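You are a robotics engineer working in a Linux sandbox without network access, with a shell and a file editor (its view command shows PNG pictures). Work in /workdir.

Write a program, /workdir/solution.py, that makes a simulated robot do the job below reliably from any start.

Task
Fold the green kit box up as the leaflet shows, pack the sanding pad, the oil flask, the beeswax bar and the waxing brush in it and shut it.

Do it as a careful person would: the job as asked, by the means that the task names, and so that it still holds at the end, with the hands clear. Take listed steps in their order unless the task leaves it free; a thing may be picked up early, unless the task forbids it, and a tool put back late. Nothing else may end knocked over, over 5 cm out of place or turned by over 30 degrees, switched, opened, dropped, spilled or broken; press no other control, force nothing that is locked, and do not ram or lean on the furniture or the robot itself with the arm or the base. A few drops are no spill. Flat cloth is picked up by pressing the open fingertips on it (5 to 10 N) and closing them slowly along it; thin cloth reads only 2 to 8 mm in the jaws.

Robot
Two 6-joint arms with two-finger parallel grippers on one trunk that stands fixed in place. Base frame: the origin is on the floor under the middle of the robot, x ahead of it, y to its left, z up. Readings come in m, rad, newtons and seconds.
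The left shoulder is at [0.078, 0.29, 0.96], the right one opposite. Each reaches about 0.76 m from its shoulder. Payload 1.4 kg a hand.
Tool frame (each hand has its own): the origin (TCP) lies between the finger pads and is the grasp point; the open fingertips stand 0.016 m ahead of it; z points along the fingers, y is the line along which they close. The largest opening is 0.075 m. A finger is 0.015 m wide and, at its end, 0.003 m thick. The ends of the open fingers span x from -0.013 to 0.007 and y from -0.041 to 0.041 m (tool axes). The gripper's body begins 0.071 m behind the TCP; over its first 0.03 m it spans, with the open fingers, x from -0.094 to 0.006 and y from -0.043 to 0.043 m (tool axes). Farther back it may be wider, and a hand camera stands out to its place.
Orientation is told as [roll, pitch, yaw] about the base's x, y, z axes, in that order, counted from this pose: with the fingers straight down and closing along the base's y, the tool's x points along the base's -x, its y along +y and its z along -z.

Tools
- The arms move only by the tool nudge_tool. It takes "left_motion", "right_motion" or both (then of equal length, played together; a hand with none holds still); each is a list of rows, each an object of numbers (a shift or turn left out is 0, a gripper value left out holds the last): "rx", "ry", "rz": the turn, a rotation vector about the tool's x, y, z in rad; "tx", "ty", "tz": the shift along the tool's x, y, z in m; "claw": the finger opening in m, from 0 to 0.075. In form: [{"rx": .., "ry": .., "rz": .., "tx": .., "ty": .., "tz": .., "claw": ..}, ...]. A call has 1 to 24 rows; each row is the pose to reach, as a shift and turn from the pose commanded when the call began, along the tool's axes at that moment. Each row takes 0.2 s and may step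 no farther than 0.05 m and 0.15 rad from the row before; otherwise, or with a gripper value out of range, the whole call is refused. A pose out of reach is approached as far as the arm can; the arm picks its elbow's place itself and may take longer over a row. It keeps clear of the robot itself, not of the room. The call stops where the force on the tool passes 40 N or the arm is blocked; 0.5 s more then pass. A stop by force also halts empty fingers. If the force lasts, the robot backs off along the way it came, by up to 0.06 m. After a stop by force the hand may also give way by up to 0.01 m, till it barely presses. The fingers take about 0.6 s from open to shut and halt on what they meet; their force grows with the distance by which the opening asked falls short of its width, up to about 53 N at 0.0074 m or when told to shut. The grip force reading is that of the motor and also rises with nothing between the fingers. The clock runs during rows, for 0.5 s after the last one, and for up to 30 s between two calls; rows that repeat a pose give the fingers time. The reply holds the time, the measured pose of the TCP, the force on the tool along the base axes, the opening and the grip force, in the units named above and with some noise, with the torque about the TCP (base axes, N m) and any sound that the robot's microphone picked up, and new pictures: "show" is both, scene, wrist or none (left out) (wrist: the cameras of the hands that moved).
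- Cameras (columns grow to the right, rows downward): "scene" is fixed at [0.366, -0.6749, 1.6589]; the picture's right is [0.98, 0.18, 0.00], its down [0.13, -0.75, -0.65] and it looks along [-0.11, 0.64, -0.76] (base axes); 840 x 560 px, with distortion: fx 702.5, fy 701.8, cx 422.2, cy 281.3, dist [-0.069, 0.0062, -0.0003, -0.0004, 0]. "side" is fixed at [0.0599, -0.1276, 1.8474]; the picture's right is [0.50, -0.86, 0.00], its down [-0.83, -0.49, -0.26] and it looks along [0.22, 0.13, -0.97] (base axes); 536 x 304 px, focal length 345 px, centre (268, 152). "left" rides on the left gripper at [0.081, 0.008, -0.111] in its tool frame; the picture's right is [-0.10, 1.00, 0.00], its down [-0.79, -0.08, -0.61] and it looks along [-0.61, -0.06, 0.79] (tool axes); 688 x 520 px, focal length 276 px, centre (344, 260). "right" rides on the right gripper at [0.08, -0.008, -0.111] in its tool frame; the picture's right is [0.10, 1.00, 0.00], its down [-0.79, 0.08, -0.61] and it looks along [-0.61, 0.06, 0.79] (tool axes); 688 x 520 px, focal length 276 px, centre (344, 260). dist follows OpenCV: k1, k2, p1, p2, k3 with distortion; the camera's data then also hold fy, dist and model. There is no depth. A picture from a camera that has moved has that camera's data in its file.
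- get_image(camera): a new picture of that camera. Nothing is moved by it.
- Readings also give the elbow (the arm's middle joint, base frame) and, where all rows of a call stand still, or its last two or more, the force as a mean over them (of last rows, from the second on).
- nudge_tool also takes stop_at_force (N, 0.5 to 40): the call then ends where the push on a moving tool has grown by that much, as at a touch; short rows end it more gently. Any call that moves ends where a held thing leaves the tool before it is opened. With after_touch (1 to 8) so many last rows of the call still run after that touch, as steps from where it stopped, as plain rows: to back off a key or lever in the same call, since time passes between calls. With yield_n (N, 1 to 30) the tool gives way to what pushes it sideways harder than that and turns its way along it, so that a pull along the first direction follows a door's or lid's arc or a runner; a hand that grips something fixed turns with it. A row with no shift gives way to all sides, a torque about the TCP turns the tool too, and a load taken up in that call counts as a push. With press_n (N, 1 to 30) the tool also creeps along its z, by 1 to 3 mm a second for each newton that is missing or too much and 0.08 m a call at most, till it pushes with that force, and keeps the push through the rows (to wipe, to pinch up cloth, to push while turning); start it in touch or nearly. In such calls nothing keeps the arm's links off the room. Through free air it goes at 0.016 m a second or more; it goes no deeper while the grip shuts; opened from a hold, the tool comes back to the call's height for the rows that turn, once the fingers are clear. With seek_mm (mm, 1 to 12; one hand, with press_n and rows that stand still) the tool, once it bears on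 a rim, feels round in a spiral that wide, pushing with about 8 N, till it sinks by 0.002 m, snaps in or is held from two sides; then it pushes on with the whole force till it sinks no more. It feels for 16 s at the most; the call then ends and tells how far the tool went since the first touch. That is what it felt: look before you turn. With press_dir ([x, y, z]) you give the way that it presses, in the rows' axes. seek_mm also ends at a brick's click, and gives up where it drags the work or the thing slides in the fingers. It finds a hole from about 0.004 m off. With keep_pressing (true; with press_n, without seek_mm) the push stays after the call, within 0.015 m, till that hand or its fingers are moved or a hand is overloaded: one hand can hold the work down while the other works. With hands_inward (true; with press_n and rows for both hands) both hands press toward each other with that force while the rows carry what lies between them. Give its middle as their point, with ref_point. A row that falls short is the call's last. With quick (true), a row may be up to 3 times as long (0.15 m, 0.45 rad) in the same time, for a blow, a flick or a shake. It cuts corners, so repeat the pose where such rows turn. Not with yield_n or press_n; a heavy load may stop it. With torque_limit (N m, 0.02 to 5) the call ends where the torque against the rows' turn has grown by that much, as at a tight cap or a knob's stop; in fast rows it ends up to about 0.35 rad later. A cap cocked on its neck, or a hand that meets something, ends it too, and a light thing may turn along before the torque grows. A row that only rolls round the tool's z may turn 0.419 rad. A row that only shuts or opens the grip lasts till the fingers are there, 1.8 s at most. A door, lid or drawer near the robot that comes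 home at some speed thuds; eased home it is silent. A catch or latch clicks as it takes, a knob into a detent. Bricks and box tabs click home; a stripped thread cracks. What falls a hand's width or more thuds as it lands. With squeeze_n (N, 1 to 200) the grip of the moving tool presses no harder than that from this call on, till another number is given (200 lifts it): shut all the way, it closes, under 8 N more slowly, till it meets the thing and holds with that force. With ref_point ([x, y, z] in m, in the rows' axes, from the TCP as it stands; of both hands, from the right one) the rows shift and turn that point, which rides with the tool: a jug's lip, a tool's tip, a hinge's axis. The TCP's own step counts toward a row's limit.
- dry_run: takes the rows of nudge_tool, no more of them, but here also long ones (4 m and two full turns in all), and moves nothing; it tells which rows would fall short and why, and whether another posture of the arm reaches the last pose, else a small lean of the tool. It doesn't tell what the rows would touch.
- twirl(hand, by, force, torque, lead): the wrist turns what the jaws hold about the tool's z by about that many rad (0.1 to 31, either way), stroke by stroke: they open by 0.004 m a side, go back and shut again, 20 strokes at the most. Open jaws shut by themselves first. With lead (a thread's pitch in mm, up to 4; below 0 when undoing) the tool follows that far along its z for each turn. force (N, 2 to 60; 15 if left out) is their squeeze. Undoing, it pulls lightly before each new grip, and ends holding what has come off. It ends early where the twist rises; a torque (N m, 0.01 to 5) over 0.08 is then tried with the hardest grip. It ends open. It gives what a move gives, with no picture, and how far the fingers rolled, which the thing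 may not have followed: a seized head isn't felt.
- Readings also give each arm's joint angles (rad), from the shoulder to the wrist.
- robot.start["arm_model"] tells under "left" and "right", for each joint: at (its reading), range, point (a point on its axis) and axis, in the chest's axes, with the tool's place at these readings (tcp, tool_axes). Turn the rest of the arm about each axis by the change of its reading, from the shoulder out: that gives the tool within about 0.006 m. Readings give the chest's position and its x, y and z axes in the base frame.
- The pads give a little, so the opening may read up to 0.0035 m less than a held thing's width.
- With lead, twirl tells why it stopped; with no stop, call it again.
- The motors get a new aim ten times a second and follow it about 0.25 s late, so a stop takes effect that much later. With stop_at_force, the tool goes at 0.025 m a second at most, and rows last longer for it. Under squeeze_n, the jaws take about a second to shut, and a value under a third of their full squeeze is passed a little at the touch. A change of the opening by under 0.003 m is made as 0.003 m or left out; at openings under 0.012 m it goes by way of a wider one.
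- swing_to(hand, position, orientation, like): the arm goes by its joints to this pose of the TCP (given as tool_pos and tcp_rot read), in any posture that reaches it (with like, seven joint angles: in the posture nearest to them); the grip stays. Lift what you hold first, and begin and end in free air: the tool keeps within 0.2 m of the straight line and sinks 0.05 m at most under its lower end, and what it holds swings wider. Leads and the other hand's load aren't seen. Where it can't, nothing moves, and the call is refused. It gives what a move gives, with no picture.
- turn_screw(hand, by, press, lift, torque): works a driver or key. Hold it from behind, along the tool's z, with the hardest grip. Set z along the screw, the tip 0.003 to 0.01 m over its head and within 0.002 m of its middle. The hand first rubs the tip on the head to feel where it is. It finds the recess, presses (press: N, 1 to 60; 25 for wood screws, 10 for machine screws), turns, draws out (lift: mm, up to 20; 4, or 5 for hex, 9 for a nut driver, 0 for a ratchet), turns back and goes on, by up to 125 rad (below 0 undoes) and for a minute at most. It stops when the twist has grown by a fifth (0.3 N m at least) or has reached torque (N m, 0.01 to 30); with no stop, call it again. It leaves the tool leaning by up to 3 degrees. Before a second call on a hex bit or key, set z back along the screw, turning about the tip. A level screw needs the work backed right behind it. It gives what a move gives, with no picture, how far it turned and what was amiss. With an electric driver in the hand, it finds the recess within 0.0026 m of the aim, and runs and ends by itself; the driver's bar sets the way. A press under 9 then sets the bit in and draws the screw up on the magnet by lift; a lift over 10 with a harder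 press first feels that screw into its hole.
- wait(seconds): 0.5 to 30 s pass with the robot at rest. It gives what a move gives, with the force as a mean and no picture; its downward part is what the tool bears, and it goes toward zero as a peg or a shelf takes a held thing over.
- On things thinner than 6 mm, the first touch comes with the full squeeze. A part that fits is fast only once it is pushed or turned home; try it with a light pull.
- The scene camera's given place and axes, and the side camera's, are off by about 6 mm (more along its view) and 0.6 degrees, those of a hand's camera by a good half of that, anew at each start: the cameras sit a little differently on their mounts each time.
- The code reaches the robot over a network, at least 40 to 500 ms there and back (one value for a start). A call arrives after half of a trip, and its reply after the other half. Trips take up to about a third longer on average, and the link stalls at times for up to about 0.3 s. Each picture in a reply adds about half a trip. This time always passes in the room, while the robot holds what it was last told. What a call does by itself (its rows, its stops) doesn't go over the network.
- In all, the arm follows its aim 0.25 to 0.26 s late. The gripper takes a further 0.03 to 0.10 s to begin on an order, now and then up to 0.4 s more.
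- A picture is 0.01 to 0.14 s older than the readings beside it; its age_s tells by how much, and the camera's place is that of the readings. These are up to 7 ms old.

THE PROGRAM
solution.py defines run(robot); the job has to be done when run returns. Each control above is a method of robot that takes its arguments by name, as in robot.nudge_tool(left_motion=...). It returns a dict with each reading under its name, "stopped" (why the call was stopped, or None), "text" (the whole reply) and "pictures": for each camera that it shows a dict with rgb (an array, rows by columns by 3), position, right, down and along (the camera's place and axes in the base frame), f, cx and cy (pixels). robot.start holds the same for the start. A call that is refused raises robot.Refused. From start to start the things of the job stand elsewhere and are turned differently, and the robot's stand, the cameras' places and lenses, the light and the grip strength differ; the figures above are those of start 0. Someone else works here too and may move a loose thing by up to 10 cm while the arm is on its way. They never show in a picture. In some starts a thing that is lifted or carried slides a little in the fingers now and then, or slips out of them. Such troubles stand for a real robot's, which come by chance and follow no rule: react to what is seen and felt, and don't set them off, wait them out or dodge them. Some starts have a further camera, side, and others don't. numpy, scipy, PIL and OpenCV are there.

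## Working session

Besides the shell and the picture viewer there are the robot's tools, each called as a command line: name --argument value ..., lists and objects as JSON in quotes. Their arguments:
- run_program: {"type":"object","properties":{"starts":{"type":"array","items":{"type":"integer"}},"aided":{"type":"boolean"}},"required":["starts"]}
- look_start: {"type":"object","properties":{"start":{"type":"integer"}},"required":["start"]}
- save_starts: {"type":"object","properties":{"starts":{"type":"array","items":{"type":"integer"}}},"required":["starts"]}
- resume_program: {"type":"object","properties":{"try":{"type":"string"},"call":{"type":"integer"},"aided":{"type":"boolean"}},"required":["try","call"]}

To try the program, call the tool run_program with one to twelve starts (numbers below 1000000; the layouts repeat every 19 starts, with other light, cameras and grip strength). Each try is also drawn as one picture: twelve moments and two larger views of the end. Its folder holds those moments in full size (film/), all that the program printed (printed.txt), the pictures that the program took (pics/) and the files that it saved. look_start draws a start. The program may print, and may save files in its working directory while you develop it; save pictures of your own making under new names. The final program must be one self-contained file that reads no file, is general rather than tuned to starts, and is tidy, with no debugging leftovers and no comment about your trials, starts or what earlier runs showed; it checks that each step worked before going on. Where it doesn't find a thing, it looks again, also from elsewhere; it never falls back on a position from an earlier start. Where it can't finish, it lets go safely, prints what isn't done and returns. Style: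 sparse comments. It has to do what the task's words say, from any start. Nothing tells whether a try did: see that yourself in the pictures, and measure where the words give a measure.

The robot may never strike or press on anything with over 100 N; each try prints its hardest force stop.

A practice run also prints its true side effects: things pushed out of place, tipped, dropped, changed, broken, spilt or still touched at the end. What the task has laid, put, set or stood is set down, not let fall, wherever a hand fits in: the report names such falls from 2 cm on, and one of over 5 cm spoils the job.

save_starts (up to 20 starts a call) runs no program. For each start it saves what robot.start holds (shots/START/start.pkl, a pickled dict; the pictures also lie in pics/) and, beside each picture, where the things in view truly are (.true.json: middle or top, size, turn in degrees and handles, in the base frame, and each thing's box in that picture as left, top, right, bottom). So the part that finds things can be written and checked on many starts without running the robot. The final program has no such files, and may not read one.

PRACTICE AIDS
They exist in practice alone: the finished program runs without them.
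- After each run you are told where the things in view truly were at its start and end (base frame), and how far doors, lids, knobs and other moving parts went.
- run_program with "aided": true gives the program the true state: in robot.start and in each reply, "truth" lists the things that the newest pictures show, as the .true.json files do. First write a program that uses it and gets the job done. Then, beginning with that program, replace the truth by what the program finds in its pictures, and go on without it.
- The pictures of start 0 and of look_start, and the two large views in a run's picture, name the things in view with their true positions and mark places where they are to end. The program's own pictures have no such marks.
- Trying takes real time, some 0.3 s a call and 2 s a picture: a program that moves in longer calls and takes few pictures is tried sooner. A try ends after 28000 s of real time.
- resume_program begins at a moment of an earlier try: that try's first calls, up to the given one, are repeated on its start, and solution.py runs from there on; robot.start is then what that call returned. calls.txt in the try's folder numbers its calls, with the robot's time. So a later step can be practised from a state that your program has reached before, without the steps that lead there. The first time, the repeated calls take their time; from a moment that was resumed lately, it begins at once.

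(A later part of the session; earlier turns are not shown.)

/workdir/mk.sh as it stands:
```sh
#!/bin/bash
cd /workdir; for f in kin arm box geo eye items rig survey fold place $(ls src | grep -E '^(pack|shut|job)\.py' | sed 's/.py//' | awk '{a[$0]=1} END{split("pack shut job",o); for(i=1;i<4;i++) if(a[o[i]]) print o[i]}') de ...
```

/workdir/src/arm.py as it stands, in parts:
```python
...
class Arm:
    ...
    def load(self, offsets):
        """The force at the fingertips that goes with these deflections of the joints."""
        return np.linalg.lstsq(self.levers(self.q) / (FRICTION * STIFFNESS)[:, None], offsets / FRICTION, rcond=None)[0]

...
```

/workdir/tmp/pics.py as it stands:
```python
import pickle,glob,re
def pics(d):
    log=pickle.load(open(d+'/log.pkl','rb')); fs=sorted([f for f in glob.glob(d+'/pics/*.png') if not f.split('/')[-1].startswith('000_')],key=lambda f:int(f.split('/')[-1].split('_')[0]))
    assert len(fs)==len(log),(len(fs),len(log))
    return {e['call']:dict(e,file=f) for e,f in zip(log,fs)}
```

```bash
cd /workdir && cat src/items.py
```

```text
# ---------------------------------------------------------------- the things to pack
def block(x0, x1, half, z0, z1):
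    return np.array(list(product((x0, x1), (-half, half), (z0, z1)))) / 1000


class Item:
    """Its frame lies under its middle, x along it. Its looks are coloured blocks, drawn one over the other; the last one is sought first."""

    def __init__(self, size, looks, middle=0.0, underside=None):
        self.length, self.width, self.height = np.array(size) / 1000
        self.high = np.array([self.length / 2, self.width / 2, self.height])
        self.low = self.high * [-1, -1, 0]
        self.looks, self.middle, self.underside = looks, middle, underside
        self.reversed = frame(turn(EZ, 180), 2 * middle * EX)


ITEMS = {'sanding pad': Item((66, 40, 18), [('blue', block(-33, 33, 20, 0, 18))]),
         'oil flask': Item((71, 36, 19), [('black', block(23, 35, 6, 5, 14)), ('brown', block(-34.5, 20, 16.5, 5, 15)), ('white', block(-27.5, 12, 11, 19, 19))], -0.006,
                           Item((71, 36, 19), [('black', block(23, 35, 6, 5, 14)), ('amber', block(-34.5, 20, 16.5, 5, 17))], -0.006)),
         'beeswax bar': Item((60, 34, 18), [('yellow', block(-30, 30, 17, 0, 18))]),
         'waxing brush': Item((68, 28, 19), [('red', block(-34, 34, 14, 9, 19))])}


def ramp(x, a, b):
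    return np.clip((x - a) / (b - a), 0, 1)


def colours(picture):
    """How well each pixel matches each colour, judged against the table's wood."""
    red, green, blue = np.log(picture.rgb + 8).transpose(2, 0, 1)
    u, v, light = red - green - 0.14, blue - green + 0.12, green - 5.07
    wood = (np.hypot(u, v) < 0.12) & (light > -0.5)
    if wood.sum() > 2000:
        u, v, light = (x - np.median(x[wood]) for x in (u, v, light))
    yellow, glossy = (ramp(-v, *limits) * ramp(np.abs(u - 0.05), 0.32, 0.22) for limits in ((0.22, 0.42), (0.09, 0.17)))
    return {'blue': ramp(v, 0.26, 0.42) * ramp(-u, 0.18, 0.3),
            'yellow': glossy * cv2.dilate(cv2.blur(yellow, (3, 3)), np.ones((45, 45))),
            'red': ramp(u, 0.24, 0.44),
            'brown': ramp(u, 0.04, 0.16) * ramp(-light, 0.15, 0.45),
            'amber': ramp(u, 0.14, 0.24) * ramp(u, 0.58, 0.48) * ramp(-light, 0.3, 0.5) * ramp(-v, 0.03, 0.12),
            'white': ramp(v - u, 0.06, 0.18) * ramp(light, -0.2, 0.05) * ramp(np.hypot(u + 0.14, v - 0.13), 0.28, 0.18),
            'black': ramp(-light, 0.4, 0.8) * ramp(u, -0.45, -0.3) * ramp(v - u, 0.05, 0.2)}


def ground(box, eye, ray):
    """The frame, where the ray meets it, of what a thing seen along the ray lies on."""
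    for name in ('lid', 'back wall', 'base'):
        F = box.frames[name] @ frame(p=EZ * CARD / 2)
        point = eye + ray * ((F[:3, 3] - eye) @ F[:3, 2] + 0.012) / (ray @ F[:3, 2]) - 0.012 * F[:3, 2]
        if F[2, 2] > 0.7 and within(PANELS[name].outline, apply(inv(F), point)):
            return frame(F[:3, :3], point)
    return frame(p=eye + ray * (TABLE + 0.012 - eye[2]) / ray[2] - 0.012 * EZ)


class Match:
    """Lays an item's looks onto the part of a picture round the frame F, leaving out what the box's panels screen."""

    def __init__(self, picture, C, box, item, F, shades):
        self.picture, self.C, self.item, clear = picture, C, item, picture.clear.copy()
        for name, P in box.frames.items():
            outline = apply(P, PANELS[name].outline)
            if np.prod(apply(inv(P), [C[:3, 3], apply(F, 0.012 * EZ)])[:, 2]) < 0 and apply(inv(C), outline)[:, 2].min() > 0.01:
                cv2.fillConvexPoly(clear, np.int32(picture.project(C, outline)), 0)
        around = picture.project(C, apply(F, block(-65, 65, 65, 0, 20)))
        self.corner, end = np.clip([around.min(0), around.max(0)], 0, clear.shape[::-1]).astype(int)
        part = np.s_[self.corner[1]:end[1], self.corner[0]:end[0]]
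        self.clear, self.chief = clear[part], shades[item.looks[-1][0]][part]
        self.gains = [0 * self.clear] + [(2 * shades[colour][part] - 0.8) * self.clear for colour, _ in item.looks]

    def outlines(self, F):
        return [cv2.convexHull(np.int32(8 * (self.picture.project(self.C, apply(F, corners)) - self.corner))) for _, corners in self.item.looks]

    def drawn(self, F):
        mask = np.zeros(self.clear.shape, np.uint8)
        for i, outline in enumerate(self.outlines(F)):
            cv2.fillConvexPoly(mask, outline, i + 1, shift=3)
        return mask

    def score(self, F):
        return np.choose(self.drawn(F), self.gains).sum()

    def refined(self, F):
        for scale in (4, 4, 4, 2, 2, 1, 1, 0.5):
            F = max((F @ frame(turn(EZ, 2 * yaw), (x / 1000, y / 1000, 0)) for x, y, yaw in scale * np.vstack([np.zeros(3), np.eye(3), -np.eye(3)])), key=self.score)
        return F

    def fit(self, F):
        """How well the item fits there, from 0 to 1."""
        mask = self.drawn(F) > 0
        area = max(mask.sum(), sum(cv2.contourArea(outline) for outline in self.outlines(F)[:2]) / 64, 1)
        near, far = (cv2.dilate(np.uint8(mask), np.ones(2 * [int(np.sqrt(area) * by) + 3])) for by in (0.15, 0.5))
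        return (self.score(F) / 1.2 - 2 * self.chief[far > near].sum()) / area


def spot_items(sight, picture, names):
    """For each of these items, the best match in the picture: its fit and its pose."""
    C, shades, found = sight.camera(picture.camera), colours(picture), {}
    for name, item in [(name, ITEMS[name]) for name in names] + [(name, ITEMS[name].underside) for name in names if ITEMS[name].underside]:
        colour, corners = item.looks[-1]
        _, _, stats, centres = cv2.connectedComponentsWithStats(np.uint8(cv2.blur(shades[colour], (3, 3)) * picture.clear > 0.45))
        for size, uv in zip(stats[1:, 4], centres[1:]):
            ray = unit(picture.on_plane(C, uv, TABLE)[0] - C[:3, 3])
            if size < 20 or ray[2] > -0.3:
                continue
            F = ground(sight.box, C[:3, 3], ray)
            expected = cv2.contourArea(cv2.convexHull(np.float32(picture.project(C, apply(F, corners)))))
            if 0.3 < size / expected < 2.5 and 0.14 < F[0, 3] < 0.95 and abs(F[1, 3]) < 0.65:
                match = Match(picture, C, sight.box, item, F, shades)
                pose = match.refined(max((F @ frame(turn(EZ, yaw)) @ frame(p=-item.middle * EX) for yaw in range(0, 360, 20)), key=match.score))
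                pose = max(pose, match.refined(pose @ item.reversed), key=match.score)
                if match.fit(pose) > max(found.get(name, (0,))[0], 0.33 if item is ITEMS[name] else 0.5):
                    found[name] = match.fit(pose), pose
    return found
```

```bash
cd /workdir && ./mk.sh p1 && export OMP_NUM_THREADS=1 OPENBLAS_NUM_THREADS=1 && (timeout 500 python3 tmp/b4.py 9 14:bw=50,li=52,fl=45 2>&1 | tail -5) ; cat tmp/show.py; ls runs/046_start43 | head -20; ls runs/046_start43/pics | tail -12
```

```text
sh n9 s9 [0.378, 0.139]->[0.377, 0.143] 17/0: 87/96/82 maxflap 112 setb [] cost [(shut 0), (tuck 0), (hold 1)]
sh n14 s114 [0.385, 0.132]->[0.384, 0.135] 50/52: 87/95/82 maxflap 116 setb [] cost [(shut 0), (tuck 0), (hold 1)]
import sys,cv2,numpy as np
sys.path.insert(0,'/workdir/tmp')
from pics import pics
# show.py RUN cols scale call call ...
P=pics('/workdir/runs/'+sys.argv[1]); cols=int(sys.argv[2]); sc=float(sys.argv[3]); ims=[]
for c in sys.argv[4:]:
    c,*crop=c.split(':')
    im=cv2.imread(P[int(c)]['file'] if c.isdigit() else __import__('glob').glob(f'/workdir/runs/{sys.argv[1]}/film/{c[1:]}_*')[0])
    if crop: x0,y0,x1,y1=map(int,crop[0].split(',')); im=im[y0:y1,x0:x1]
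    im=cv2.resize(im,(int(688*sc),int(520*sc)),interpolation=cv2.INTER_AREA if im.shape[1]>688*sc else cv2.INTER_CUBIC)
    im=(255*(im/255.)**0.8).astype('u1'); cv2.putText(im,c,(3,14),0,0.5,(0,255,255),1); ims.append(im)
while len(ims)%cols: ims.append(np.zeros_like(ims[0]))
cv2.imwrite('/workdir/tmp/a.png',np.vstack([np.hstack(ims[k:k+cols]) for k in range(0,len(ims),cols)]))
calls.txt
ck_back_429.txt
ck_backears_330.txt
ck_cal_36.txt
ck_folded_584.txt
ck_frontears_233.txt
ck_peeled_67.txt
ck_rolled_275.txt
ck_sides_203.txt
ck_square2_293.txt
ck_tray_291.txt
ck_wings_519.txt
film
film.png
log.pkl
log.txt
pics
printed.txt
record.pkl
solution.py
749_right.json
749_right.png
752_right.json
752_right.png
754_right.json
754_right.png
757_left.json
757_left.png
759_left.json
759_left.png
761_left.json
761_left.png
```

```bash
cd /workdir && cat src/pack.py
```

```text
# ---------------------------------------------------------------- packing
ROOM = np.array([(-0.085, -0.072), (0.085, 0.06)])  # of the tray's floor, clear of where the wings and the flap come down
BERTHS = [(x, y) for y in (0.022, -0.031) for x in (0.04, -0.04)]
SQUEEZE = 28


def corners(name, F):
    return apply(F, list(product(*zip(ITEMS[name].low, ITEMS[name].high))))


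def is_packed(rig, name):
    p = apply(inv(rig.box.pose), corners(name, rig.items[name]))[:, :2]
    return (p > ROOM[0]).all() and (p < ROOM[1]).all()


def filling(name, F):
    """The item as spheres."""
    item = ITEMS[name]
    pts = list(product(np.linspace(-1, 1, 5) * (item.high[0] - 0.008), np.linspace(-1, 1, 3) * (item.high[1] - 0.008), [0.01]))
    return np.c_[apply(F, pts), np.full(len(pts), 0.009)]


def berths(rig, name):
    """Free places in the tray, each with a dislike: those of two rows of two, else any other, else on top of the rest."""
    floor = rig.box.pose @ frame(p=CARD * EZ)
    rows = [(-20 * y, floor @ frame(p=(x, y, 0))) for x, y in BERTHS]
    others = [(2.0, floor @ frame(turn(EZ, yaw), (x, y, 0))) for x, y, yaw in product(np.linspace(-0.06, 0.06, 7), np.linspace(-0.045, 0.035, 6), (0, 90))]
    for places in (rows, others):
        places = [(dislike, F) for dislike, F in places if rig.item_gaps(filling(name, F)).min() > 0.001
                  and (np.abs(apply(inv(floor), corners(name, F))[:, :2] - ROOM.mean(0)) < np.diff(ROOM, axis=0) / 2 - 0.004).all()]
        if places:
            return places[:8]
    return [(0.0, F @ frame(p=ITEMS[under].height * EZ)) for under, F in rig.items.items() if under != name and is_packed(rig, under)]


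def way_stations(rig):
    """Free places on the table."""
    wall, places = rig.leaflet[0, 3], []
    for x, y in product(np.arange(wall - DEPTH + 0.06, wall - 0.05, 0.04), np.arange(rig.span[0], rig.span[1] - 0.04, 0.04)):
        column = np.array([(x, y, TABLE + z, 0.04) for z in np.arange(0.01, 0.15, 0.03)])
        if min(rig.box.gaps(column).min(), rig.item_gaps(column).min()) > 0.015:
            places += [frame(turn(EZ, yaw), (x, y, TABLE)) for yaw in range(0, 180, 45)]
    return places


def grip_pose(name, grip):
    """The hand's pose in the item's frame, and the item's width between the jaws."""
    item, (yaw, pitch, roll) = ITEMS[name], grip
    width, middle = (item.width, item.middle) if yaw % 180 == 0 else (item.length, 0.0)
    T = at_point(turn(EZ, yaw) @ DOWN @ turn(EY, pitch) @ turn(EX, roll), (middle, 0, 0.01), (-0.001, 0, 0.008))
    return shifted(T, EZ * (0.003 - apply(T, finger_points(width + 0.008, 0))[:, 2].min())), width


def taking(name, F, grip, lift=0.0, room=0.022):
    T, width = grip_pose(name, grip)
    return Step(shifted(F @ T, lift * EZ), min(OPEN, width + room), exempt=0.012)


def leaving(name, hand, grip, place, lift=0.0, slip=0.0):
    """Where the reach asks for it, the hand leans toward its arm, and the item comes down on an edge."""
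    G, flip, lean = place
    own, width = grip_pose(name, grip)
    own = shifted(own, -slip * EX)
    F = frame(turn(unit(np.cross(EZ, BASES[hand] - G[:3, 3])), lean) @ G[:3, :3] @ turn(EZ, flip), G[:3, 3])
    lowest = min(corners(name, F)[:, 2].min(), apply(F @ own, finger_points(width + 0.008, 0))[:, 2].min() - 0.002)
    return Step(shifted(F @ own, (G[2, 3] - lowest + lift) * EZ), min(OPEN, width + 0.01), exempt=0.012, spare=0.005)


class Porter:
    """Weighs the ways to carry an item. A plan is a hand, its grip and a place."""

    def __init__(self, rig, name):
        self.rig, self.name = rig, name
        self.rivals = {hand: rig.swept(other(hand), [Step(home_pose(other(hand)))]) for hand in HANDS}
        self.across = [((pitch / 25) ** 2 + (roll / 4.5) ** 2 + rig.tries * rig.dice.random(), (yaw, pitch, roll))
                       for yaw, pitch, roll in product((0, 180), (0, 12, -12, 22, -22, 30, -30, -40), (0, 10, -10))]
        self.lengthwise = [(10 + (pitch / 25) ** 2 + rig.tries * rig.dice.random(), (yaw, pitch, 0))
                           for yaw, pitch in product((90, 270), (0, 15, -15, 30, -30, 40, -40, -50, -60)) if ITEMS[name].length < 0.069]

    def setting(self, places):
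        """Gives for a hand and its grip the best of these places, and its cost."""
        options = [(dislike + (lean / 11) ** 2, (G, flip, lean)) for dislike, G in places for flip in (0, 180) for lean in (0, 13, 25)]
        return cache(lambda hand, grip: self.rig.choose(hand, options, lambda place: [leaving(self.name, hand, grip, place, lift) for lift in (0, 0.045)],
                                                        self.rivals[hand], 30))

    def best(self, F, grips, setting, ceiling):
        plan = None
        for hand, (dislike, grip) in product(HANDS[::-1], sorted(grips)):
            cost = dislike + self.rig.cost(hand, [taking(self.name, F, grip)], self.rivals[hand], ceiling - dislike)
            if cost < ceiling and cost + setting(hand, grip)[1] < ceiling and setting(hand, grip)[0]:
                ceiling, plan = cost + setting(hand, grip)[1], (hand, grip, setting(hand, grip)[0])
        return ceiling, plan

    def to_tray(self):
        """The plan that gets the item into the tray, or else to where it can be taken there from."""
        rig, name = self.rig, self.name
        F, into_tray = rig.items[name], self.setting(berths(rig, name))
        cost, plan = self.best(F, self.across, into_tray, 18 + 8 * rig.tries)
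        if cost > 6.5:
            level = [option for option in self.across if option[1][2] == 0]
            stations = [(self.best(G, level, into_tray, min(12, cost - 3)), G) for G in way_stations(rig)]
            stations = [(onward + 2, G) for (onward, found), G in stations if found]
            cost, plan = min((cost, plan), self.best(F, self.across + self.lengthwise, self.setting(stations), cost), key=lambda pair: pair[0])
        if plan: say(f'{plan[0][0]} carry {name}', plan[1], (apply(inv(rig.box.pose), plan[2][0][:3, 3])[:2] * 1000).round(), plan[2][1:], f'cost {cost:.1f}')
        return plan

    def aside(self, goal):
        """The plan that gets the item well away from where the box is to lie."""
        box, places = self.rig.box.moved(goal), []
        for G in way_stations(self.rig):
            room = box.gaps(filling(self.name, G)).min()
            if room > 0.03:
                places.append((max(0, 0.07 - room) / 0.015 + ((G[0, 3] - 0.38) / 0.1) ** 2, G))
        cost, plan = self.best(self.rig.items[self.name], self.across, self.setting(places), 18)
        if plan: say(f'{plan[0][0]} carry {self.name} aside', plan[1], (plan[2][0][:2, 3] * 1000).round(), plan[2][1:], f'cost {cost:.1f}')
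        return plan


def draw_nearer(rig, name):
    """Hooks the shut fingers over an item that can't be gripped where it lies, and draws it toward the arm."""
    item, hand = ITEMS[name], HANDS[int(rig.items[name][1, 3] < 0)]

    def hooked(option, drawn=0.0, lift=0.0, down=0.0):
        aside, swing, lean, roll, over = option
        F = rig.items[name]
        home = deg(np.arctan2(*(BASES[hand] - F[:3, 3])[1::-1]))
        way, R = turn(EZ, home + aside) @ EX, turn(EZ, home + swing) @ turn(EY, lean) @ turn(EZ, roll) @ DOWN
        rim = (item.high[:2] / (np.abs(way @ F[:3, :2]) + 1e-6)).min() * (over > 0)
        own = (0.004 if R[2, 0] < 0 else -0.003, 0, TIP_Z - over)
        return Step(at_point(R, F[:3, 3] + (item.height + lift) * EZ + (drawn - rim) * way, own), 0.0, -down * (EZ - 0.4 * way * (drawn > 0)), own)

    def free(option):
        path = [shifted(rig.items[name], hooked(option, drawn).T[:3, 3] - hooked(option).T[:3, 3]) for drawn in (0.03, 0.06, 0.09)]
        return all(min(rig.item_gaps(filling(name, F)).min(), rig.box.gaps(filling(name, F)).min()) > 0 for F in path)

    options = [((aside / 20) ** 2 + (swing / 25) ** 2 + (lean / 50) ** 2 + 4 * (not over) + rig.tries * rig.dice.random(), (aside, swing, lean, roll, over))
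               for aside, swing, lean, roll, over in product((0, 20, -20, 40, -40), (0, 15, -15), (20, 35, 45, 53, 61), range(0, 360, 45), (0.011, 0))]
    option, cost = rig.choose(hand, [pair for pair in options if free(pair[1])], lambda o: [hooked(o, 0, 0.02), hooked(o, 0, 0, 5), hooked(o, 0.09)])
    if option is None:
        raise Setback(f'no way to get at the {name}')
    say(f'{hand[0]} draw {name}', option, f'cost {cost:.1f}')
    rig.worker = hand
    rig.park(other(hand))
    rig.travel(hand, hooked(option, 0, 0.03).T, 0.0)
    see_items(rig, hand, [name], 3.5)
    rig.follow(hand, [hooked(option, 0, lift) for lift in (0.02, 0.008, 0.003)], limit=2)
    rig.send({hand: [hooked(option, 0, 0, down) for down in (2, 4, 5)] + [hooked(option, drawn, 0, 5) for drawn in np.arange(0.005, 0.091, 0.007)]})
    rig.trace(hand, hooked(option, 0.09))
    rig.ease(hand, [hooked(option, 0.088, lift) for lift in (0, 0.01, 0.03, 0.05)], rows=4)
    rig.items[name] = shifted(rig.items[name], hooked(option, 0.085).T[:3, 3] - hooked(option).T[:3, 3])


def pick_up(rig, name, hand, grip):
    """Grips the item, and tells whether it lay the other way round than thought."""
    arm, item, planned = rig.arms[hand], ITEMS[name], rig.items[name]
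    rig.park(other(hand))
    above = taking(name, planned, grip, 0.04)
    rig.travel(hand, above.T, above.claw)
    for lift in (0.022, None):
        seen = see_items(rig, hand, [name], 3.5).get(name)
        if seen is None and lift:
            raise Setback(f'the {name} is not where it was')
        if seen is not None:
            backward = seen[:3, 0] @ planned[:3, 0] < 0
            F = seen @ item.reversed if backward else seen
        if np.linalg.norm(F[:3, 3] - planned[:3, 3]) > 0.03 or F[:3, 0] @ planned[:3, 0] < 0.95:
            raise Setback(f'the {name} has moved')
        if lift:
            rig.follow(hand, [taking(name, F, grip, lift)] * 2, limit=3)
    rig.follow(hand, [taking(name, F, grip, lift) for lift in (0.012, 0.003, 0)], limit=2)
    rig.trace(hand, taking(name, F, grip))
    if (tip_of(arm.pose) - tip_of(arm.goal))[2] > 0.008:
        raise Setback(f'a finger has come down on the {name}')
    rig.send({hand: [Step(arm.goal, 0.0)]}, rest=2, squeeze_n=SQUEEZE)
    rig.ease(hand, [Step(arm.goal)], rows=2)
    say('  grip', round(arm.width * 1000), arm.grip)
    if arm.width < 0.008:
        raise Setback(f'the jaws missed the {name}')
    rig.carrying = hand, apply(inv(arm.goal), filling(name, F)[1::3, :3])
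    return backward


def look_past(rig, name, hand, grip, backward):
    """Looks at the box past the item in the hand. Gives by how much that lies farther along itself than the grip was meant."""
    item, picture, C = ITEMS[name], rig.pictures(hand)[0], rig.sight.camera(hand)
    F = rig.arms[hand].pose @ inv(grip_pose(name, grip)[0])
    ends = item.reversed if backward else np.eye(4)
    match = Match(picture, C, rig.box, item, F, colours(picture))
    slip = max(np.arange(-0.02, 0.021, 0.002), key=lambda slip: match.score(F @ frame(p=slip * EX) @ ends) * (1 - 20 * slip ** 2))
    slip = slip * (match.fit(F @ frame(p=slip * EX) @ ends) > 0.15 and grip[0] % 180 == 0) + ends[0, 3]
    say(f'  slip {slip * 1000:.0f} fit {match.fit(F @ frame(p=(slip - ends[0, 3]) * EX) @ ends):.2f}', rig.true_slip(name, F))
    picture.hide(C, filling(name, F @ frame(p=slip * EX)), 0.006)
    rig.sight.loosen(0.002)
    if rig.sight.fit(picture) < 0.6 and not rig.look('scene', 'side') and find_box(rig, rig.pictures('scene', 'side') + [picture]) < 0.6:
        raise Setback('the box is not where it was')
    return slip


def set_down(rig, name, hand, grip, backward, place):
    def check():
        if arm.width < 0.008:
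            raise Setback(f'the {name} has slipped out')

    arm, home = rig.arms[hand], inv(rig.box.pose) @ place[0]
    rig.send({hand: [Step(rig.raised(hand, arm.goal, height)) for height in (0.015, 0.03, 0.05)]})
    check()
    rig.travel(hand, rig.raised(hand, leaving(name, hand, grip, place).T, 0.09))
    check()
    slip = look_past(rig, name, hand, grip, backward)
    if np.abs(home[:2, 3]).max() < 0.07:
        place = rig.box.pose @ home, *place[1:]
    if np.linalg.norm((tip_of(arm.goal) - tip_of(leaving(name, hand, grip, place).T))[:2]) > 0.05:
        rig.travel(hand, rig.raised(hand, leaving(name, hand, grip, place).T, 0.09))
    steps = [Step(leaving(name, hand, grip, place, lift, slip).T) for lift in (0.055, 0.035, 0.015, 0.004, 0)]
    rig.follow(hand, [step for step in steps if arm.joints_for(step.T)[1] < -0.003] or steps[-1:], limit=3)
    rig.trace(hand, steps[-1])
    check()
    if (tip_of(arm.pose) - tip_of(arm.goal))[2] > 0.016:
        raise Setback(f'the {name} does not go down')
    rig.carrying, rig.items[name] = None, place[0] @ frame(turn(EZ, place[1] + 180 * backward))
    rig.send({hand: [Step(arm.goal, arm.width + 0.012)]}, rest=2, squeeze_n=200)
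    rig.ease(hand, [Step(rig.raised(hand, arm.goal, height)) for height in (0.012, 0.03, 0.05, 0.07)], rows=4)
    rig.wanted = None
    see_items(rig, hand, [name], 2)


def carry(rig, name, hand, grip, place):
    rig.worker = hand
    backward = pick_up(rig, name, hand, grip)
    back = rig.items[name] @ frame(turn(EZ, 180 * backward)), 0, 0
    for goal in (place, place, back, back):
        try:
            return set_down(rig, name, hand, grip, backward, goal)
        except Setback as why:
            if not rig.carrying or rig.arms[hand].width < 0.008:
                raise
            say('SETBACK', why)
            rig.ease(hand, [Step(rig.arms[hand].goal)], rows=2)
    raise Setback(f'could not set the {name} down')


def make_room(rig):
    """Puts an item aside that keeps the box from a much better place."""
    let_go(rig)
    for rig.tries in range(3):
        rig.wanted = None
        now, trials = best_place(rig)[0], []
        for rig.wanted in ITEMS if now > 4 else ():
            trials.append((*best_place(rig), rig.wanted))
        cost, goal, rig.wanted = min(trials, key=lambda trial: trial[0], default=(now, None, None))
        plan = cost < now - 3 and goal is not None and Porter(rig, rig.wanted).aside(goal)
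        if not plan:
            break
        try:
            carry(rig, rig.wanted, *plan)
        except Setback as why:
            say('SETBACK', why)
            rig.rise(rig.worker)
            find_items(rig, ITEMS)
    rig.wanted = None


def pack(rig):
    let_go(rig)
    failures, unsure = dict.fromkeys(ITEMS, 0), list(ITEMS)
    for _ in range(22):
        try:
            find_items(rig, unsure)
            unsure = []
            if all(is_packed(rig, name) for name in ITEMS):
                look_down_at(rig, HANDS[int(rig.box.pose[1, 3] < 0)], rig.box.pose[:3, 3])
                see_items(rig, rig.worker, ITEMS)
            loose = [name for name in ITEMS if not is_packed(rig, name)]
            if not loose:
                return
            name = rig.wanted = min(loose, key=lambda name: (failures[name], -rig.items[name][1, 3]))
            rig.tries, unsure = failures[name], [name]
            failures[name] += 1
            plan = Porter(rig, name).to_tray()
            if plan:
                carry(rig, name, *plan)
                unsure = []
            elif rig.tries or len(loose) == 1:
                draw_nearer(rig, name)
            else:
                unsure = []
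        except Setback as why:
            say('SETBACK', why)
            rig.rise(rig.worker)
        rig.wanted = None
    raise Trouble('could not pack the ' + ', the '.join(name for name in ITEMS if not is_packed(rig, name)))
```

```bash
cd /workdir && cat src/survey.py src/job.py; cat tmp/pics.py; grep -l spot_items tmp/*.py
```

```text
# ---------------------------------------------------------------- getting to know the place
ALL_CAMERAS = ('scene', 'side') + HANDS
DEPTH = 0.375  # of the table, in front of the leaflet


def find_box(rig, pictures):
    sight = rig.sight
    sight.locate([(picture, sight.camera(picture.camera)) for picture in pictures])
    return max([sight.fit(picture) for picture in sorted(pictures, key=lambda picture: picture.camera in HANDS)])


def seek_box(rig):
    rig.clear()
    for spot in ((0.4, 0.15), (0.4, 0), (0.45, 0.25)):
        if find_box(rig, rig.pictures(*ALL_CAMERAS)) > 0.6:
            return
        look_at(rig, 'left', (*spot, TABLE))
    raise Trouble('the box is not to be seen')


def find_leaflet(rig, pictures):
    """The pose of the leaflet, from the line along which table turns into paper; just behind the blank if that isn't seen."""
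    cell, length = 0.004, 105
    near = rig.box.pose[0, 3] + 0.05
    grid = np.stack(np.meshgrid(np.arange(0, 0.3, cell), np.arange(-0.45, 0.45, cell), [0], indexing='ij'), -1)[:, :, 0]
    best = (0.08, frame(turn(EY, 33), (rim(rig.box)[:, 0].max() + 0.02, rig.box.pose[1, 3], TABLE)))
    for yaw in range(-12, 13):
        F = frame(turn(EZ, yaw), (near, rig.box.pose[1, 3], TABLE))
        votes, weights = 0, 0.2
        for picture in pictures:
            uv = picture.project(rig.sight.camera(picture.camera), apply(F, grid.reshape(-1, 3))).reshape(*grid.shape[:2], 2)
            red, green, blue = (sample(picture.rgb[..., i], uv) + 5 for i in range(3))
            pale, clear = blue / np.maximum(red, green), sample(picture.clear, uv)
            weight = clear[4:] * clear[:-4] * (1 if picture.camera == 'scene' else 0.3)
            votes += weight * np.clip(np.minimum(np.log(blue[4:] / blue[:-4]), 2 * (pale[4:] - pale[:-4])), -0.1, 0.3)
            weights += weight
        score = cv2.blur(votes / weights, (length, 3), borderType=cv2.BORDER_CONSTANT) * (1 - grid[2:-2, :, 0])
        i, j = np.unravel_index(score.argmax(), score.shape)
        if score[i, j] > best[0]:
            best = score[i, j], frame(turn(EZ, yaw) @ turn(EY, 33), apply(F, grid[i + 2, j]))
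    return best[1]


def viewing(hand, target, option, aside=-0.01):
    swing, lean, roll, distance = option
    way = BASES[hand] - target
    R = turn(EZ, deg(np.arctan2(way[1], way[0])) + swing) @ turn(EY, lean) @ turn(EZ, 180 - swing + roll) @ DOWN
    return at_point(R, target, (aside, 0, distance))


def look_at(rig, hand, target, poorness=lambda C: 0.0, distances=(0.08, 0.12, 0.17)):
    """Brings the hand's camera over the target, where its view is the least poor."""
    arm, options = rig.arms[hand], []
    for option in product((0, 35, -35), (0, 17, 34, 50), (0, 40, -40, 80, -80), distances):
        T = viewing(hand, np.array(target), option, 0.02)
        if rig.reach_cost(hand, T)[0] < 3:
            effort = 4 * np.linalg.norm(T[:3, 3] - arm.pose[:3, 3]) + 0.4 * np.linalg.norm(logm(T[:3, :3].T @ arm.pose[:3, :3]))
            options.append((effort + poorness(T @ arm.camera_mount()) + rig.tries * rig.dice.random(), T))
    T, _ = rig.choose(hand, options, lambda T: [Step(T, OPEN)], rig.spheres(other(hand)), free=True)
    if T is not None:
        rig.travel(hand, T, OPEN)


def look_at_folds(rig, hand, names, before):
    """Goes to where the edges in the picture tell most about these folds, away from the places that it has looked from."""
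    box, lens, rival = rig.box, rig.sight.lenses[hand], rig.spheres(other(hand))[0]
    moved = [name for name in NAMES if set(names) & set(lineage(name))]

    def poorness(C):
        pts, _, across, owner = visible_edges(lens, C, box, moved)
        rays = (pts - C[:3, 3])[:, None] * np.linspace(0.2, 1, 9)[:, None] + C[:3, 3]
        free = gaps_between(np.c_[rays.reshape(-1, 3), np.full(rays.size // 3, 0.015)], rival).reshape(-1, 9).min(1) > 0
        shifts = edge_slopes(lens, C, box, pts, across, owner, False)[free][:, [8 + NAMES.index(name) for name in names]]
        telling = np.minimum(1, (2 * shifts) ** 2).sum(0).min()
        return 30 / (2 + telling) + sum(6 * np.exp(-(np.linalg.norm(C[:3, 3] - place) / 0.08) ** 2) for place in before)
    look_at(rig, hand, np.mean([apply(box.frames[name], PANELS[name].outline.mean(0)) for name in names], 0), poorness, (0.07, 0.11))


def inspect(rig, choices, sure=4.5):
    """Measures some folds, from further places till the pictures leave no doubt. Each choice is a list of guesses."""
    names, seen, before, hand = [name for guesses in choices for name in guesses[0]], [], [], rig.worker
    for left in (3, 2, 1, 0):
        rig.sight.loosen(0.002)
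        pictures = rig.sight.aligned(rig.pictures(hand, *([] if seen else ['scene'])), names)
        seen += pictures
        margin = min([rig.sight.decide(seen, guesses) for guesses in choices]) if seen else 0
        if margin > sure or not left:
            break
        before.append(rig.sight.camera(hand)[:3, 3])
        if left == 2 and not seen:
            seek_box(rig)
        if left == 1 and not rig.holder:
            hand = other(hand)
        look_at_folds(rig, hand, names, before)
    for picture in pictures:
        rig.sight.fit(picture)
    rig.checked(choices, margin, len(before))


def see_items(rig, hand, names, slant=1.45):
    """Notes and gives the poses of those items that the hand's camera shows well from where it is."""
    picture, found = rig.pictures(hand)[0], {}
    rig.sight.fit(picture)
    eye = rig.sight.camera(hand)[:3, 3]
    for name, (fit, pose) in spot_items(rig.sight, picture, names).items():
        packed = name in rig.items and name != rig.wanted and is_packed(rig, name)
        if fit > (0.55 if packed else 0.38) and np.linalg.norm(eye - pose[:3, 3]) < min(0.42, slant * (eye[2] - TABLE)):
            found[name] = pose @ ITEMS[name].reversed if packed and pose[:3, 0] @ rig.items[name][:3, 0] < 0 else pose
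    rig.items.update(found)
    rig.spotted(found, hand)
    return found


def look_down_at(rig, hand, spot):
    if hand != rig.worker:
        rig.park(rig.worker)
    rig.worker = hand
    look_at(rig, hand, spot, lambda C: 20 * (1 + unit(spot - C[:3, 3])[2]) + 20 * abs(C[2, 3] - TABLE - 0.26))


def find_items(rig, names):
    """Looks for the items from near by: where they last were, where the fixed cameras show them, then all over the table."""
    missing = list(names)

    def spots():
        yield from (rig.items[name][:3, 3] for name in list(missing) if name in missing and name in rig.items)
        yield np.array([0.42, -0.2, TABLE])
        for hand in HANDS:
            rig.travel(hand, home_pose(hand))
        for picture in rig.pictures('scene', 'side'):
            yield from (pose[:3, 3] for name, (_, pose) in spot_items(rig.sight, picture, list(missing)).items() if name in missing)
        yield rig.box.pose[:3, 3]
        yield from (np.array([x, y, TABLE]) for y, x in product((-0.25, -0.05, 0.15, -0.42, 0.35), (0.62, 0.3, 0.46)))

    if rig.items and missing:
        for name in see_items(rig, rig.worker, missing):
            missing.remove(name)
    for spot in spots() if missing else ():
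        look_down_at(rig, HANDS[int(spot[1] < 0.05)], spot)
        for name in see_items(rig, rig.worker, missing, 1.45 + 0.6 * (spot[0] > 0.6)):
            missing.remove(name)
        if not missing:
            return
    if missing:
        raise Trouble('could not find the ' + ', the '.join(missing))


def calibrate(rig, hand):
    """The hand looks at the blank in several postures, which shows how far its readings are off."""
    s = 1 if hand == 'left' else -1
    for spot, wish in (((0, -0.03), (0, 0, 0)), ((0, -0.08), (-50 * s, 35, -70 * s)), ((0, -0.03), (0, 35, 0)), ((0, 0), (55 * s, 35, 80 * s)), ((0, -0.03), (0, 12, 95 * s))):
        target = apply(rig.box.pose, (*spot, 0))
        options = [(((np.array(change) / (25, 10, 25, 0.03)) ** 2).sum(), np.r_[wish, 0.11] + change)
                   for change in product((0, 25, -25), (0, 10, 20), (0, 25, -25), (0, 0.04))]
        option, _ = rig.choose(hand, options, lambda o: [Step(viewing(hand, target, o), OPEN)], rig.spheres(other(hand)), 12, True)
        if option is not None:
            rig.travel(hand, viewing(hand, target, option), OPEN)
            rig.look(hand)


# ---------------------------------------------------------------- the job
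ON_BASE = [('base', spot) for spot in ((0, -0.03), (0, 0.03), (0, -0.05), (0, 0.05), (0, 0), (0.04, 0), (-0.04, 0))]
ON_LID = [('lid', spot) for spot in ((0.02, 0), (0, 0), (0.02, 0.03), (0.02, -0.03), (0.05, 0), (-0.015, 0))]
ON_FLAT = [('lid', (0.09, 0)), ('lid', (0.04, 0))] + ON_BASE
SHUT_TRIES = 9
WING_PLACES = (0, 0.015, -0.015)
FLAP_PLACES = (0, 0.025, -0.025, 0.048, -0.048)


def any_angle(name, top=130, least=-12):
    return [{name: angle} for angle in range(least, top, 3)]


def persist(rig, what, done, action, check, tries=6):
    """Repeats an action till the check shows that it has worked."""
    for rig.tries in range(tries):
        if done():
            return
        try:
            action()
        except Setback as why:
            say('SETBACK', why)
            rig.clear()
        check()
    if not done():
        raise Trouble(f'could not {what}')


def lift_panel(rig, name, places, holds):
    persist(rig, 'lift the ' + name, lambda: rig.box.angles[name] > (14 if rig.tries < 2 else 9), lambda: peel(rig, [name], places, holds),
            lambda: inspect(rig, [any_angle(name, 60)]), 8)


def fold_panel(rig, name, top, enough, places, holds):
    def action():
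        if rig.box.angles[name] < 9:
            peel(rig, [name], places, holds)
        else:
            fold_over(rig, name, top + 3 * rig.tries, places, holds)

    def check():
        inspect(rig, [any_angle(name)] + [any_angle(ear, 12, -39) for ear in ears_of(name)])
    lift_panel(rig, name, places, holds)
    persist(rig, 'fold the ' + name, lambda: rig.box.angles[name] > enough - 2 * max(0, rig.tries - 1), action, check)


def far_first(rig, part):
    return sorted((f'left {part}', f'right {part}'), key=lambda name: -rig.box.frames[name][0, 3])


def get_ready(rig):
    pictures = [rig.sight.prepare(name, data) for name, data in rig.robot.start['pictures'].items()]
    if find_box(rig, pictures) < 0.6:
        seek_box(rig)
    rig.leaflet = find_leaflet(rig, pictures)
    for hand in HANDS:
        rig.travel(hand, home_pose(hand))
    rig.look('scene', 'side')
    for hand in HANDS:
        calibrate(rig, hand)
        if hand == 'right':
            find_items(rig, ITEMS)
        rig.travel(hand, home_pose(hand))
    ys = np.r_[rim(rig.box)[:, 1], [F[1, 3] for F in rig.items.values()]]
    rig.span = ys.min(), ys.max()


def lift_inner_wall(rig):
    persist(rig, 'lift the inner wall', lambda: total_of(rig, FRONT) > (13 if rig.tries < 2 else 9), lambda: peel(rig, FRONT[1:], [0, 0.012, -0.012], ON_BASE),
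            lambda: inspect(rig, [[{'wall top': angle / 3, 'inner wall': angle * 2 / 3} for angle in range(-6, 70, 3)]]), 8)


def fold_side(rig, name):
    fold_panel(rig, name, 153, 80, (0, 0.03, -0.03, 0.055, -0.055), ON_BASE)


def fold_sides(rig):
    names = far_first(rig, 'side')[::1 if rig.box.pose[0, 3] < 0.42 else -1]
    for name in names:
        fold_side(rig, name)
        square_up(rig)
    for name in names:
        fold_side(rig, name)


def fold_ears(rig, end):
    for name in far_first(rig, end + ' ear')[::-1]:
        persist(rig, 'fold the ' + name, lambda: rig.box.angles[name] > 76, lambda: fold_ear(rig, name, ON_FLAT), lambda: inspect(rig, [any_angle(name, least=-39)]), 4)


def fold_front(rig):
    shapes = [dict(zip(FRONT, angles)) for angles in product(range(0, 91, 10), (8, 25, 45), range(15, 100, 12))] + [{name: LOCKED[name] for name in FRONT}]

    def check():
        if rig.clicks < 2:
            inspect(rig, [shapes] + [any_angle(name, 140, 45) for name in ('left front ear', 'right front ear', *SIDES)])
    lift_inner_wall(rig)
    persist(rig, 'fold the front wall', lambda: total_of(rig, FRONT) > 262, lambda: roll_front(rig, ON_BASE), check, 5)


def fold_back(rig):
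    def check():
        inspect(rig, [any_angle('back wall', 60), any_angle('flap', 60)])
    for name in far_first(rig, 'wing'):
        lift_panel(rig, name, WING_PLACES, ON_BASE)
    lift_panel(rig, 'flap', FLAP_PLACES, ON_BASE)
    persist(rig, 'raise the back wall', lambda: rig.box.angles['back wall'] > 9, lambda: raise_back(rig, ON_BASE), check)
    persist(rig, 'lay the lid back', lambda: rig.box.angles['back wall'] < 21.5 + 2 * rig.tries, lambda: lay_back(rig, ON_BASE), check)


def fold_lid(rig):
    for name in far_first(rig, 'wing'):
        fold_panel(rig, name, 168, 84, WING_PLACES, ON_LID)
    rig.mark('wings')
    fold_panel(rig, 'flap', 100, 42, FLAP_PLACES, ON_LID)
    let_go(rig)
    for hand in HANDS:
        rig.travel(hand, home_pose(hand))
    inspect(rig, [any_angle('back wall', 60)])


def free_back_wall(rig, least):
    """Back ears that have been brushed outward would jam the back wall."""
    for name in ('left back ear', 'right back ear'):
        def check():
            inspect(rig, [any_angle(name, 110, 50)])
        check()
        with suppress(Trouble):
            persist(rig, 'turn the ' + name + ' in', lambda: rig.box.angles[name] > (79 if rig.tries else least), lambda: fold_ear(rig, name, (), 102), check, 3)


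def shut_box(rig):
    def action():
        tries = rig.tries
        if total_of(rig, BACK) > 158 and tries % 4:
            return press_lid(rig)
        square_up(rig)
        if rig.box.angles['back wall'] < 35:
            free_back_wall(rig, 90 if tries else 83)
        rig.tries = tries
        shut_lid(rig)
    rig.items = {}
    persist(rig, 'shut the lid', lambda: total_of(rig, BACK) > 178, action, lambda: see_lid(rig), SHUT_TRIES)


def place_tray(rig):
    make_room(rig)
    square_up(rig)


JOB = (('finding the things', get_ready), ('lifting the inner wall', lift_inner_wall), ('the sides', fold_sides), ('the front ears', partial(fold_ears, end='front')),
       ('the front wall', fold_front), ('laying the box straight', place_tray), ('the back ears', partial(fold_ears, end='back')), ('the back wall', fold_back),
       ('the wings and the flap', fold_lid), ('packing', pack), ('shutting the lid', shut_box))


def attempt(rig, stage, tries=3):
    for left in reversed(range(tries)):
        try:
            return stage(rig)
        except Setback as why:
            say('SETBACK in stage', why)
            if not left:
                raise
            rig.clear()


def run(robot):
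    rig = Rig(robot)
    for done, (_, stage) in enumerate(JOB):
        try:
            attempt(rig, stage)
        except Exception as why:
            print(f'Stopped: {why}. Not done: ' + ', '.join(what for what, _ in JOB[done:]) + '.')
            return rig.clear()
import pickle,glob,re
def pics(d):
    log=pickle.load(open(d+'/log.pkl','rb')); fs=sorted([f for f in glob.glob(d+'/pics/*.png') if not f.split('/')[-1].startswith('000_')],key=lambda f:int(f.split('/')[-1].split('_')[0]))
    assert len(fs)==len(log),(len(fs),len(log))
    return {e['call']:dict(e,file=f) for e,f in zip(log,fs)}
tmp/e.py
tmp/e2.py
tmp/e3.py
tmp/it2.py
tmp/it4.py
tmp/it5.py
tmp/iv.py
```

```bash
cd /workdir && python3 tmp/show.py 046_start43 3 0.7 717 719 726 && grep -n "class Picture" -A32 src/eye.py
```

```text
Traceback (most recent call last):
  File "/workdir/tmp/show.py", line 8, in <module>
    im=cv2.imread(P[int(c)]['file'] if c.isdigit() else __import__('glob').glob(f'/workdir/runs/{sys.argv[1]}/film/{c[1:]}_*')[0])
                  ~^^^^^^^^
KeyError: 717
```

```bash
cd /workdir && ls runs/046_start43/pics | tail -50 | grep png | tr '\n' ' '; cat tmp/it5.py; grep -n "class Picture" -A32 src/*.py | cut -d- -f3- | head -50
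```

```text
691_right.png 699_right.png 701_right.png 704_right.png 715_right.png 717_right.png 719_right.png 723_scene.png 724_side.png 726_left.png 729_right.png 731_right.png 733_right.png 735_right.png 737_right.png 739_right.png 742_left.png 744_left.png 746_left.png 749_right.png 752_right.png 754_right.png 757_left.png 759_left.png 761_left.png exec(open('/workdir/tmp/off.py').read())
O=pickle.load(open('/workdir/tmp/it3.pkl','rb')); res={}; t0=time.time()
for f,st,data,vis in O:
    g=restore(DevRig.__new__(DevRig),zlib.decompress(st)); P=g.sight.prepare('right',data); C=g.sight.camera('right'); m=spot_items(g.sight,P,vis)
    for k,F in vis.items():
        if sample(P.clear,P.project(C,apply(F,block(-40,40,25,0,20)))).min()<0.9: continue
        el=deg(np.arcsin(-unit(F[:3,3]-C[:3,3])[2]))
        if k not in m: print('miss',f[-28:],k,round(el)); continue
        D=inv(F)@m[k][2]; y=deg(np.arctan2(D[1,0],D[0,0])); y=y if 'flask' in k else (y+90)%180-90
        way=unit((F[:3,3]-C[:3,3])*[1,1,0]); e=(m[k][2][:3,3]-F[:3,3])*1000
        if np.linalg.norm(e)>12 or abs(y)>10: print('bad',f[-28:],k,round(el),e,round(y))
        else: res.setdefault(k,[]).append((m[k][0],*D[:2,3]*1000,e@way,y,el))
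np.set_printoptions(precision=2)
for k,v in sorted(res.items()): v=np.array(v); print(k,len(v),'fit',np.percentile(v[:,0],[0,20,50]),'mean',v[:,1:].mean(0),'sd',v[:,1:].std(0))
print(time.time()-t0)
src/eye.py:42:class Picture(Lens):
    def __init__(self, camera, data):
        super().__init__(camera, data)
        self.rgb = cv2.GaussianBlur(np.asarray(data['rgb'], np.float32), (0, 0), 0.7)
        red, green, blue = self.rgb.transpose(2, 0, 1)
        self.green = (green - np.maximum(red, 0.85 * blue)) / (cv2.GaussianBlur(green + red, (0, 0), 5) + 10)


def sample(image, uv, outside=0.0):
    return map_coordinates(image, [uv[..., 1], uv[..., 0]], order=1, cval=outside)


# ---------------------------------------------------------------- the box's edges in a picture
NAMES = list(PANELS)
SLOTS = [np.array([(32 * s, 65.5), (32 * s, 69.8), (68.3 * s, 69.8), (68.3 * s, 65.5)]) / 1000 for s in (1, -1)]


def within(outline, point):
    return cv2.pointPolygonTest(np.float32(outline[:, :2]), (float(point[0]), float(point[1])), False) >= 0


def cut_edges():
    """Points along the card's cut edges, their outward directions (both in their panel's frame) and their panels."""
    flats = [apply(panel.flat, panel.outline) for panel in PANELS.values()]
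    found = []
    for index, outline in list(enumerate(flats)) + [(0, np.c_[slot, np.full(4, CARD / 2)]) for slot in SLOTS]:
        own, hole = inv(PANELS[NAMES[index]].flat), outline is not flats[index]
        for a, b in zip(outline, np.roll(outline, -1, 0)):
            length = np.linalg.norm(b - a)
            out = np.cross(b - a, EZ) / length
            out *= -1 if within(outline, (a + b) / 2 + 0.0005 * out) != hole else 1
            for t in np.linspace(0.004, length - 0.004, int(length / 0.006)):
                p = a + (b - a) * t / length
```

```bash
cd /workdir && cat tmp/off.py; python3 - <<'E'
import cv2,numpy as np
fs=['715_right','717_right','719_right','726_left','729_right','731_right']
ims=[cv2.resize(cv2.imread(f'runs/046_start43/pics/{f}.png'),(482,364)) for f in fs]
for im,f in zip(ims,fs): cv2.putText(im,f,(3,14),0,0.5,(0,255,255),1)
cv2.imwrite('tmp/a.png',np.vstack([np.hstack(ims[:3]),np.hstack(ims[3:])]))
import pickle
log=pickle.load(open('runs/046_start43/log.pkl','rb')); print(len(log), log[-1].keys())
E
```

```text
# offline: load a checkpoint
import sys,glob,os; os.chdir('/workdir/tmp')
for f in 'kin arm box geo eye items rig survey fold place pack shut job dev'.split():
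    if os.path.exists(f'/workdir/src/{f}.py'): exec(compile(open(f'/workdir/src/{f}.py').read(), f, 'exec'))
def ck(run,mark):
    g=DevRig.__new__(DevRig); restore(g, zlib.decompress(base64.b64decode(open(glob.glob(f'/workdir/runs/{run}*/ck_{mark}_*.txt')[0]).read()))); return g
def why(g,hand,steps,rival=None):
    for s in steps:
        c,q=g.reach_cost(hand,s.T); r=g.room_cost(hand,s,q,rival); print(f'  reach {c:.1f} room {r:.1f}',deg(q).round(),{k:round(v*1000) for k,v in g.tight.items() if v<0})
class Ideal:
    """a robot that goes exactly where it's told"""
    class Refused(Exception): pass
    def __init__(s,g): s.g=g; s.w={h:g.arms[h].width for h in HANDS}; s.calls=0; s.rows=0
    def reply(s):
        r=dict(stopped=None,text='click click',time=0)
        for h,a in s.g.arms.items():
            T=fk(h,a.aim); r.update({h+'_tool_pos':T[:3,3],h+'_tcp_rot':Rot.from_matrix(T[:3,:3]@DOWN.T).as_euler('xyz'),h+'_width':s.w[h],h+"_grip_force":0,h+"_joint angles":[0]*7,h+'_wrist_force':np.zeros(3)})
        return r
    def nudge_tool(s,**k):
        s.calls+=1
        for h in HANDS:
            for w in k.get(h+'_motion') or []: s.w[h]=w.get('claw',s.w[h]) if k.get('squeeze_n',99)>20 else 0.035 if k['squeeze_n']==20 else s.w[h]; s.rows+=1
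            if k.get('squeeze_n')==40 and k.get(h+'_motion'): s.w[h]=0.01
        return s.reply()
    def wait(s,**k): return s.reply()
    def swing_to(s,**k): return s.reply()
def dry(g):
    g.robot=Ideal(g); g.look=lambda *c:1.0; g.snap=lambda *c:None; g.mark=lambda n:None; g.clicks=0; g.record=[]
def fresh(n):
    """a rig at a start, with the box found"""
    f=f'/workdir/tmp/fresh_{n}.pkl'
    if os.path.exists(f): return restore(DevRig.__new__(DevRig),open(f,'rb').read())
    class R: start=pickle.load(open(f'/workdir/shots/{n}/start.pkl','rb')); Refused=Exception
    g=DevRig(R)
    P=[g.sight.prepare(c,d) for c,d in R.start['pictures'].items()]
    find_box(g,P); g.leaflet=find_leaflet(g,P)
    import json
    for p in glob.glob(f'/workdir/shots/{n}/pics/*.true.json'):
        d=json.load(open(p)); g.seen(dict(text='',truth=d if isinstance(d,list) else d['things']))
    open(f,'wb').write(dump(g)); return g
147 dict_keys(['cam', 'call', 'state'])
```

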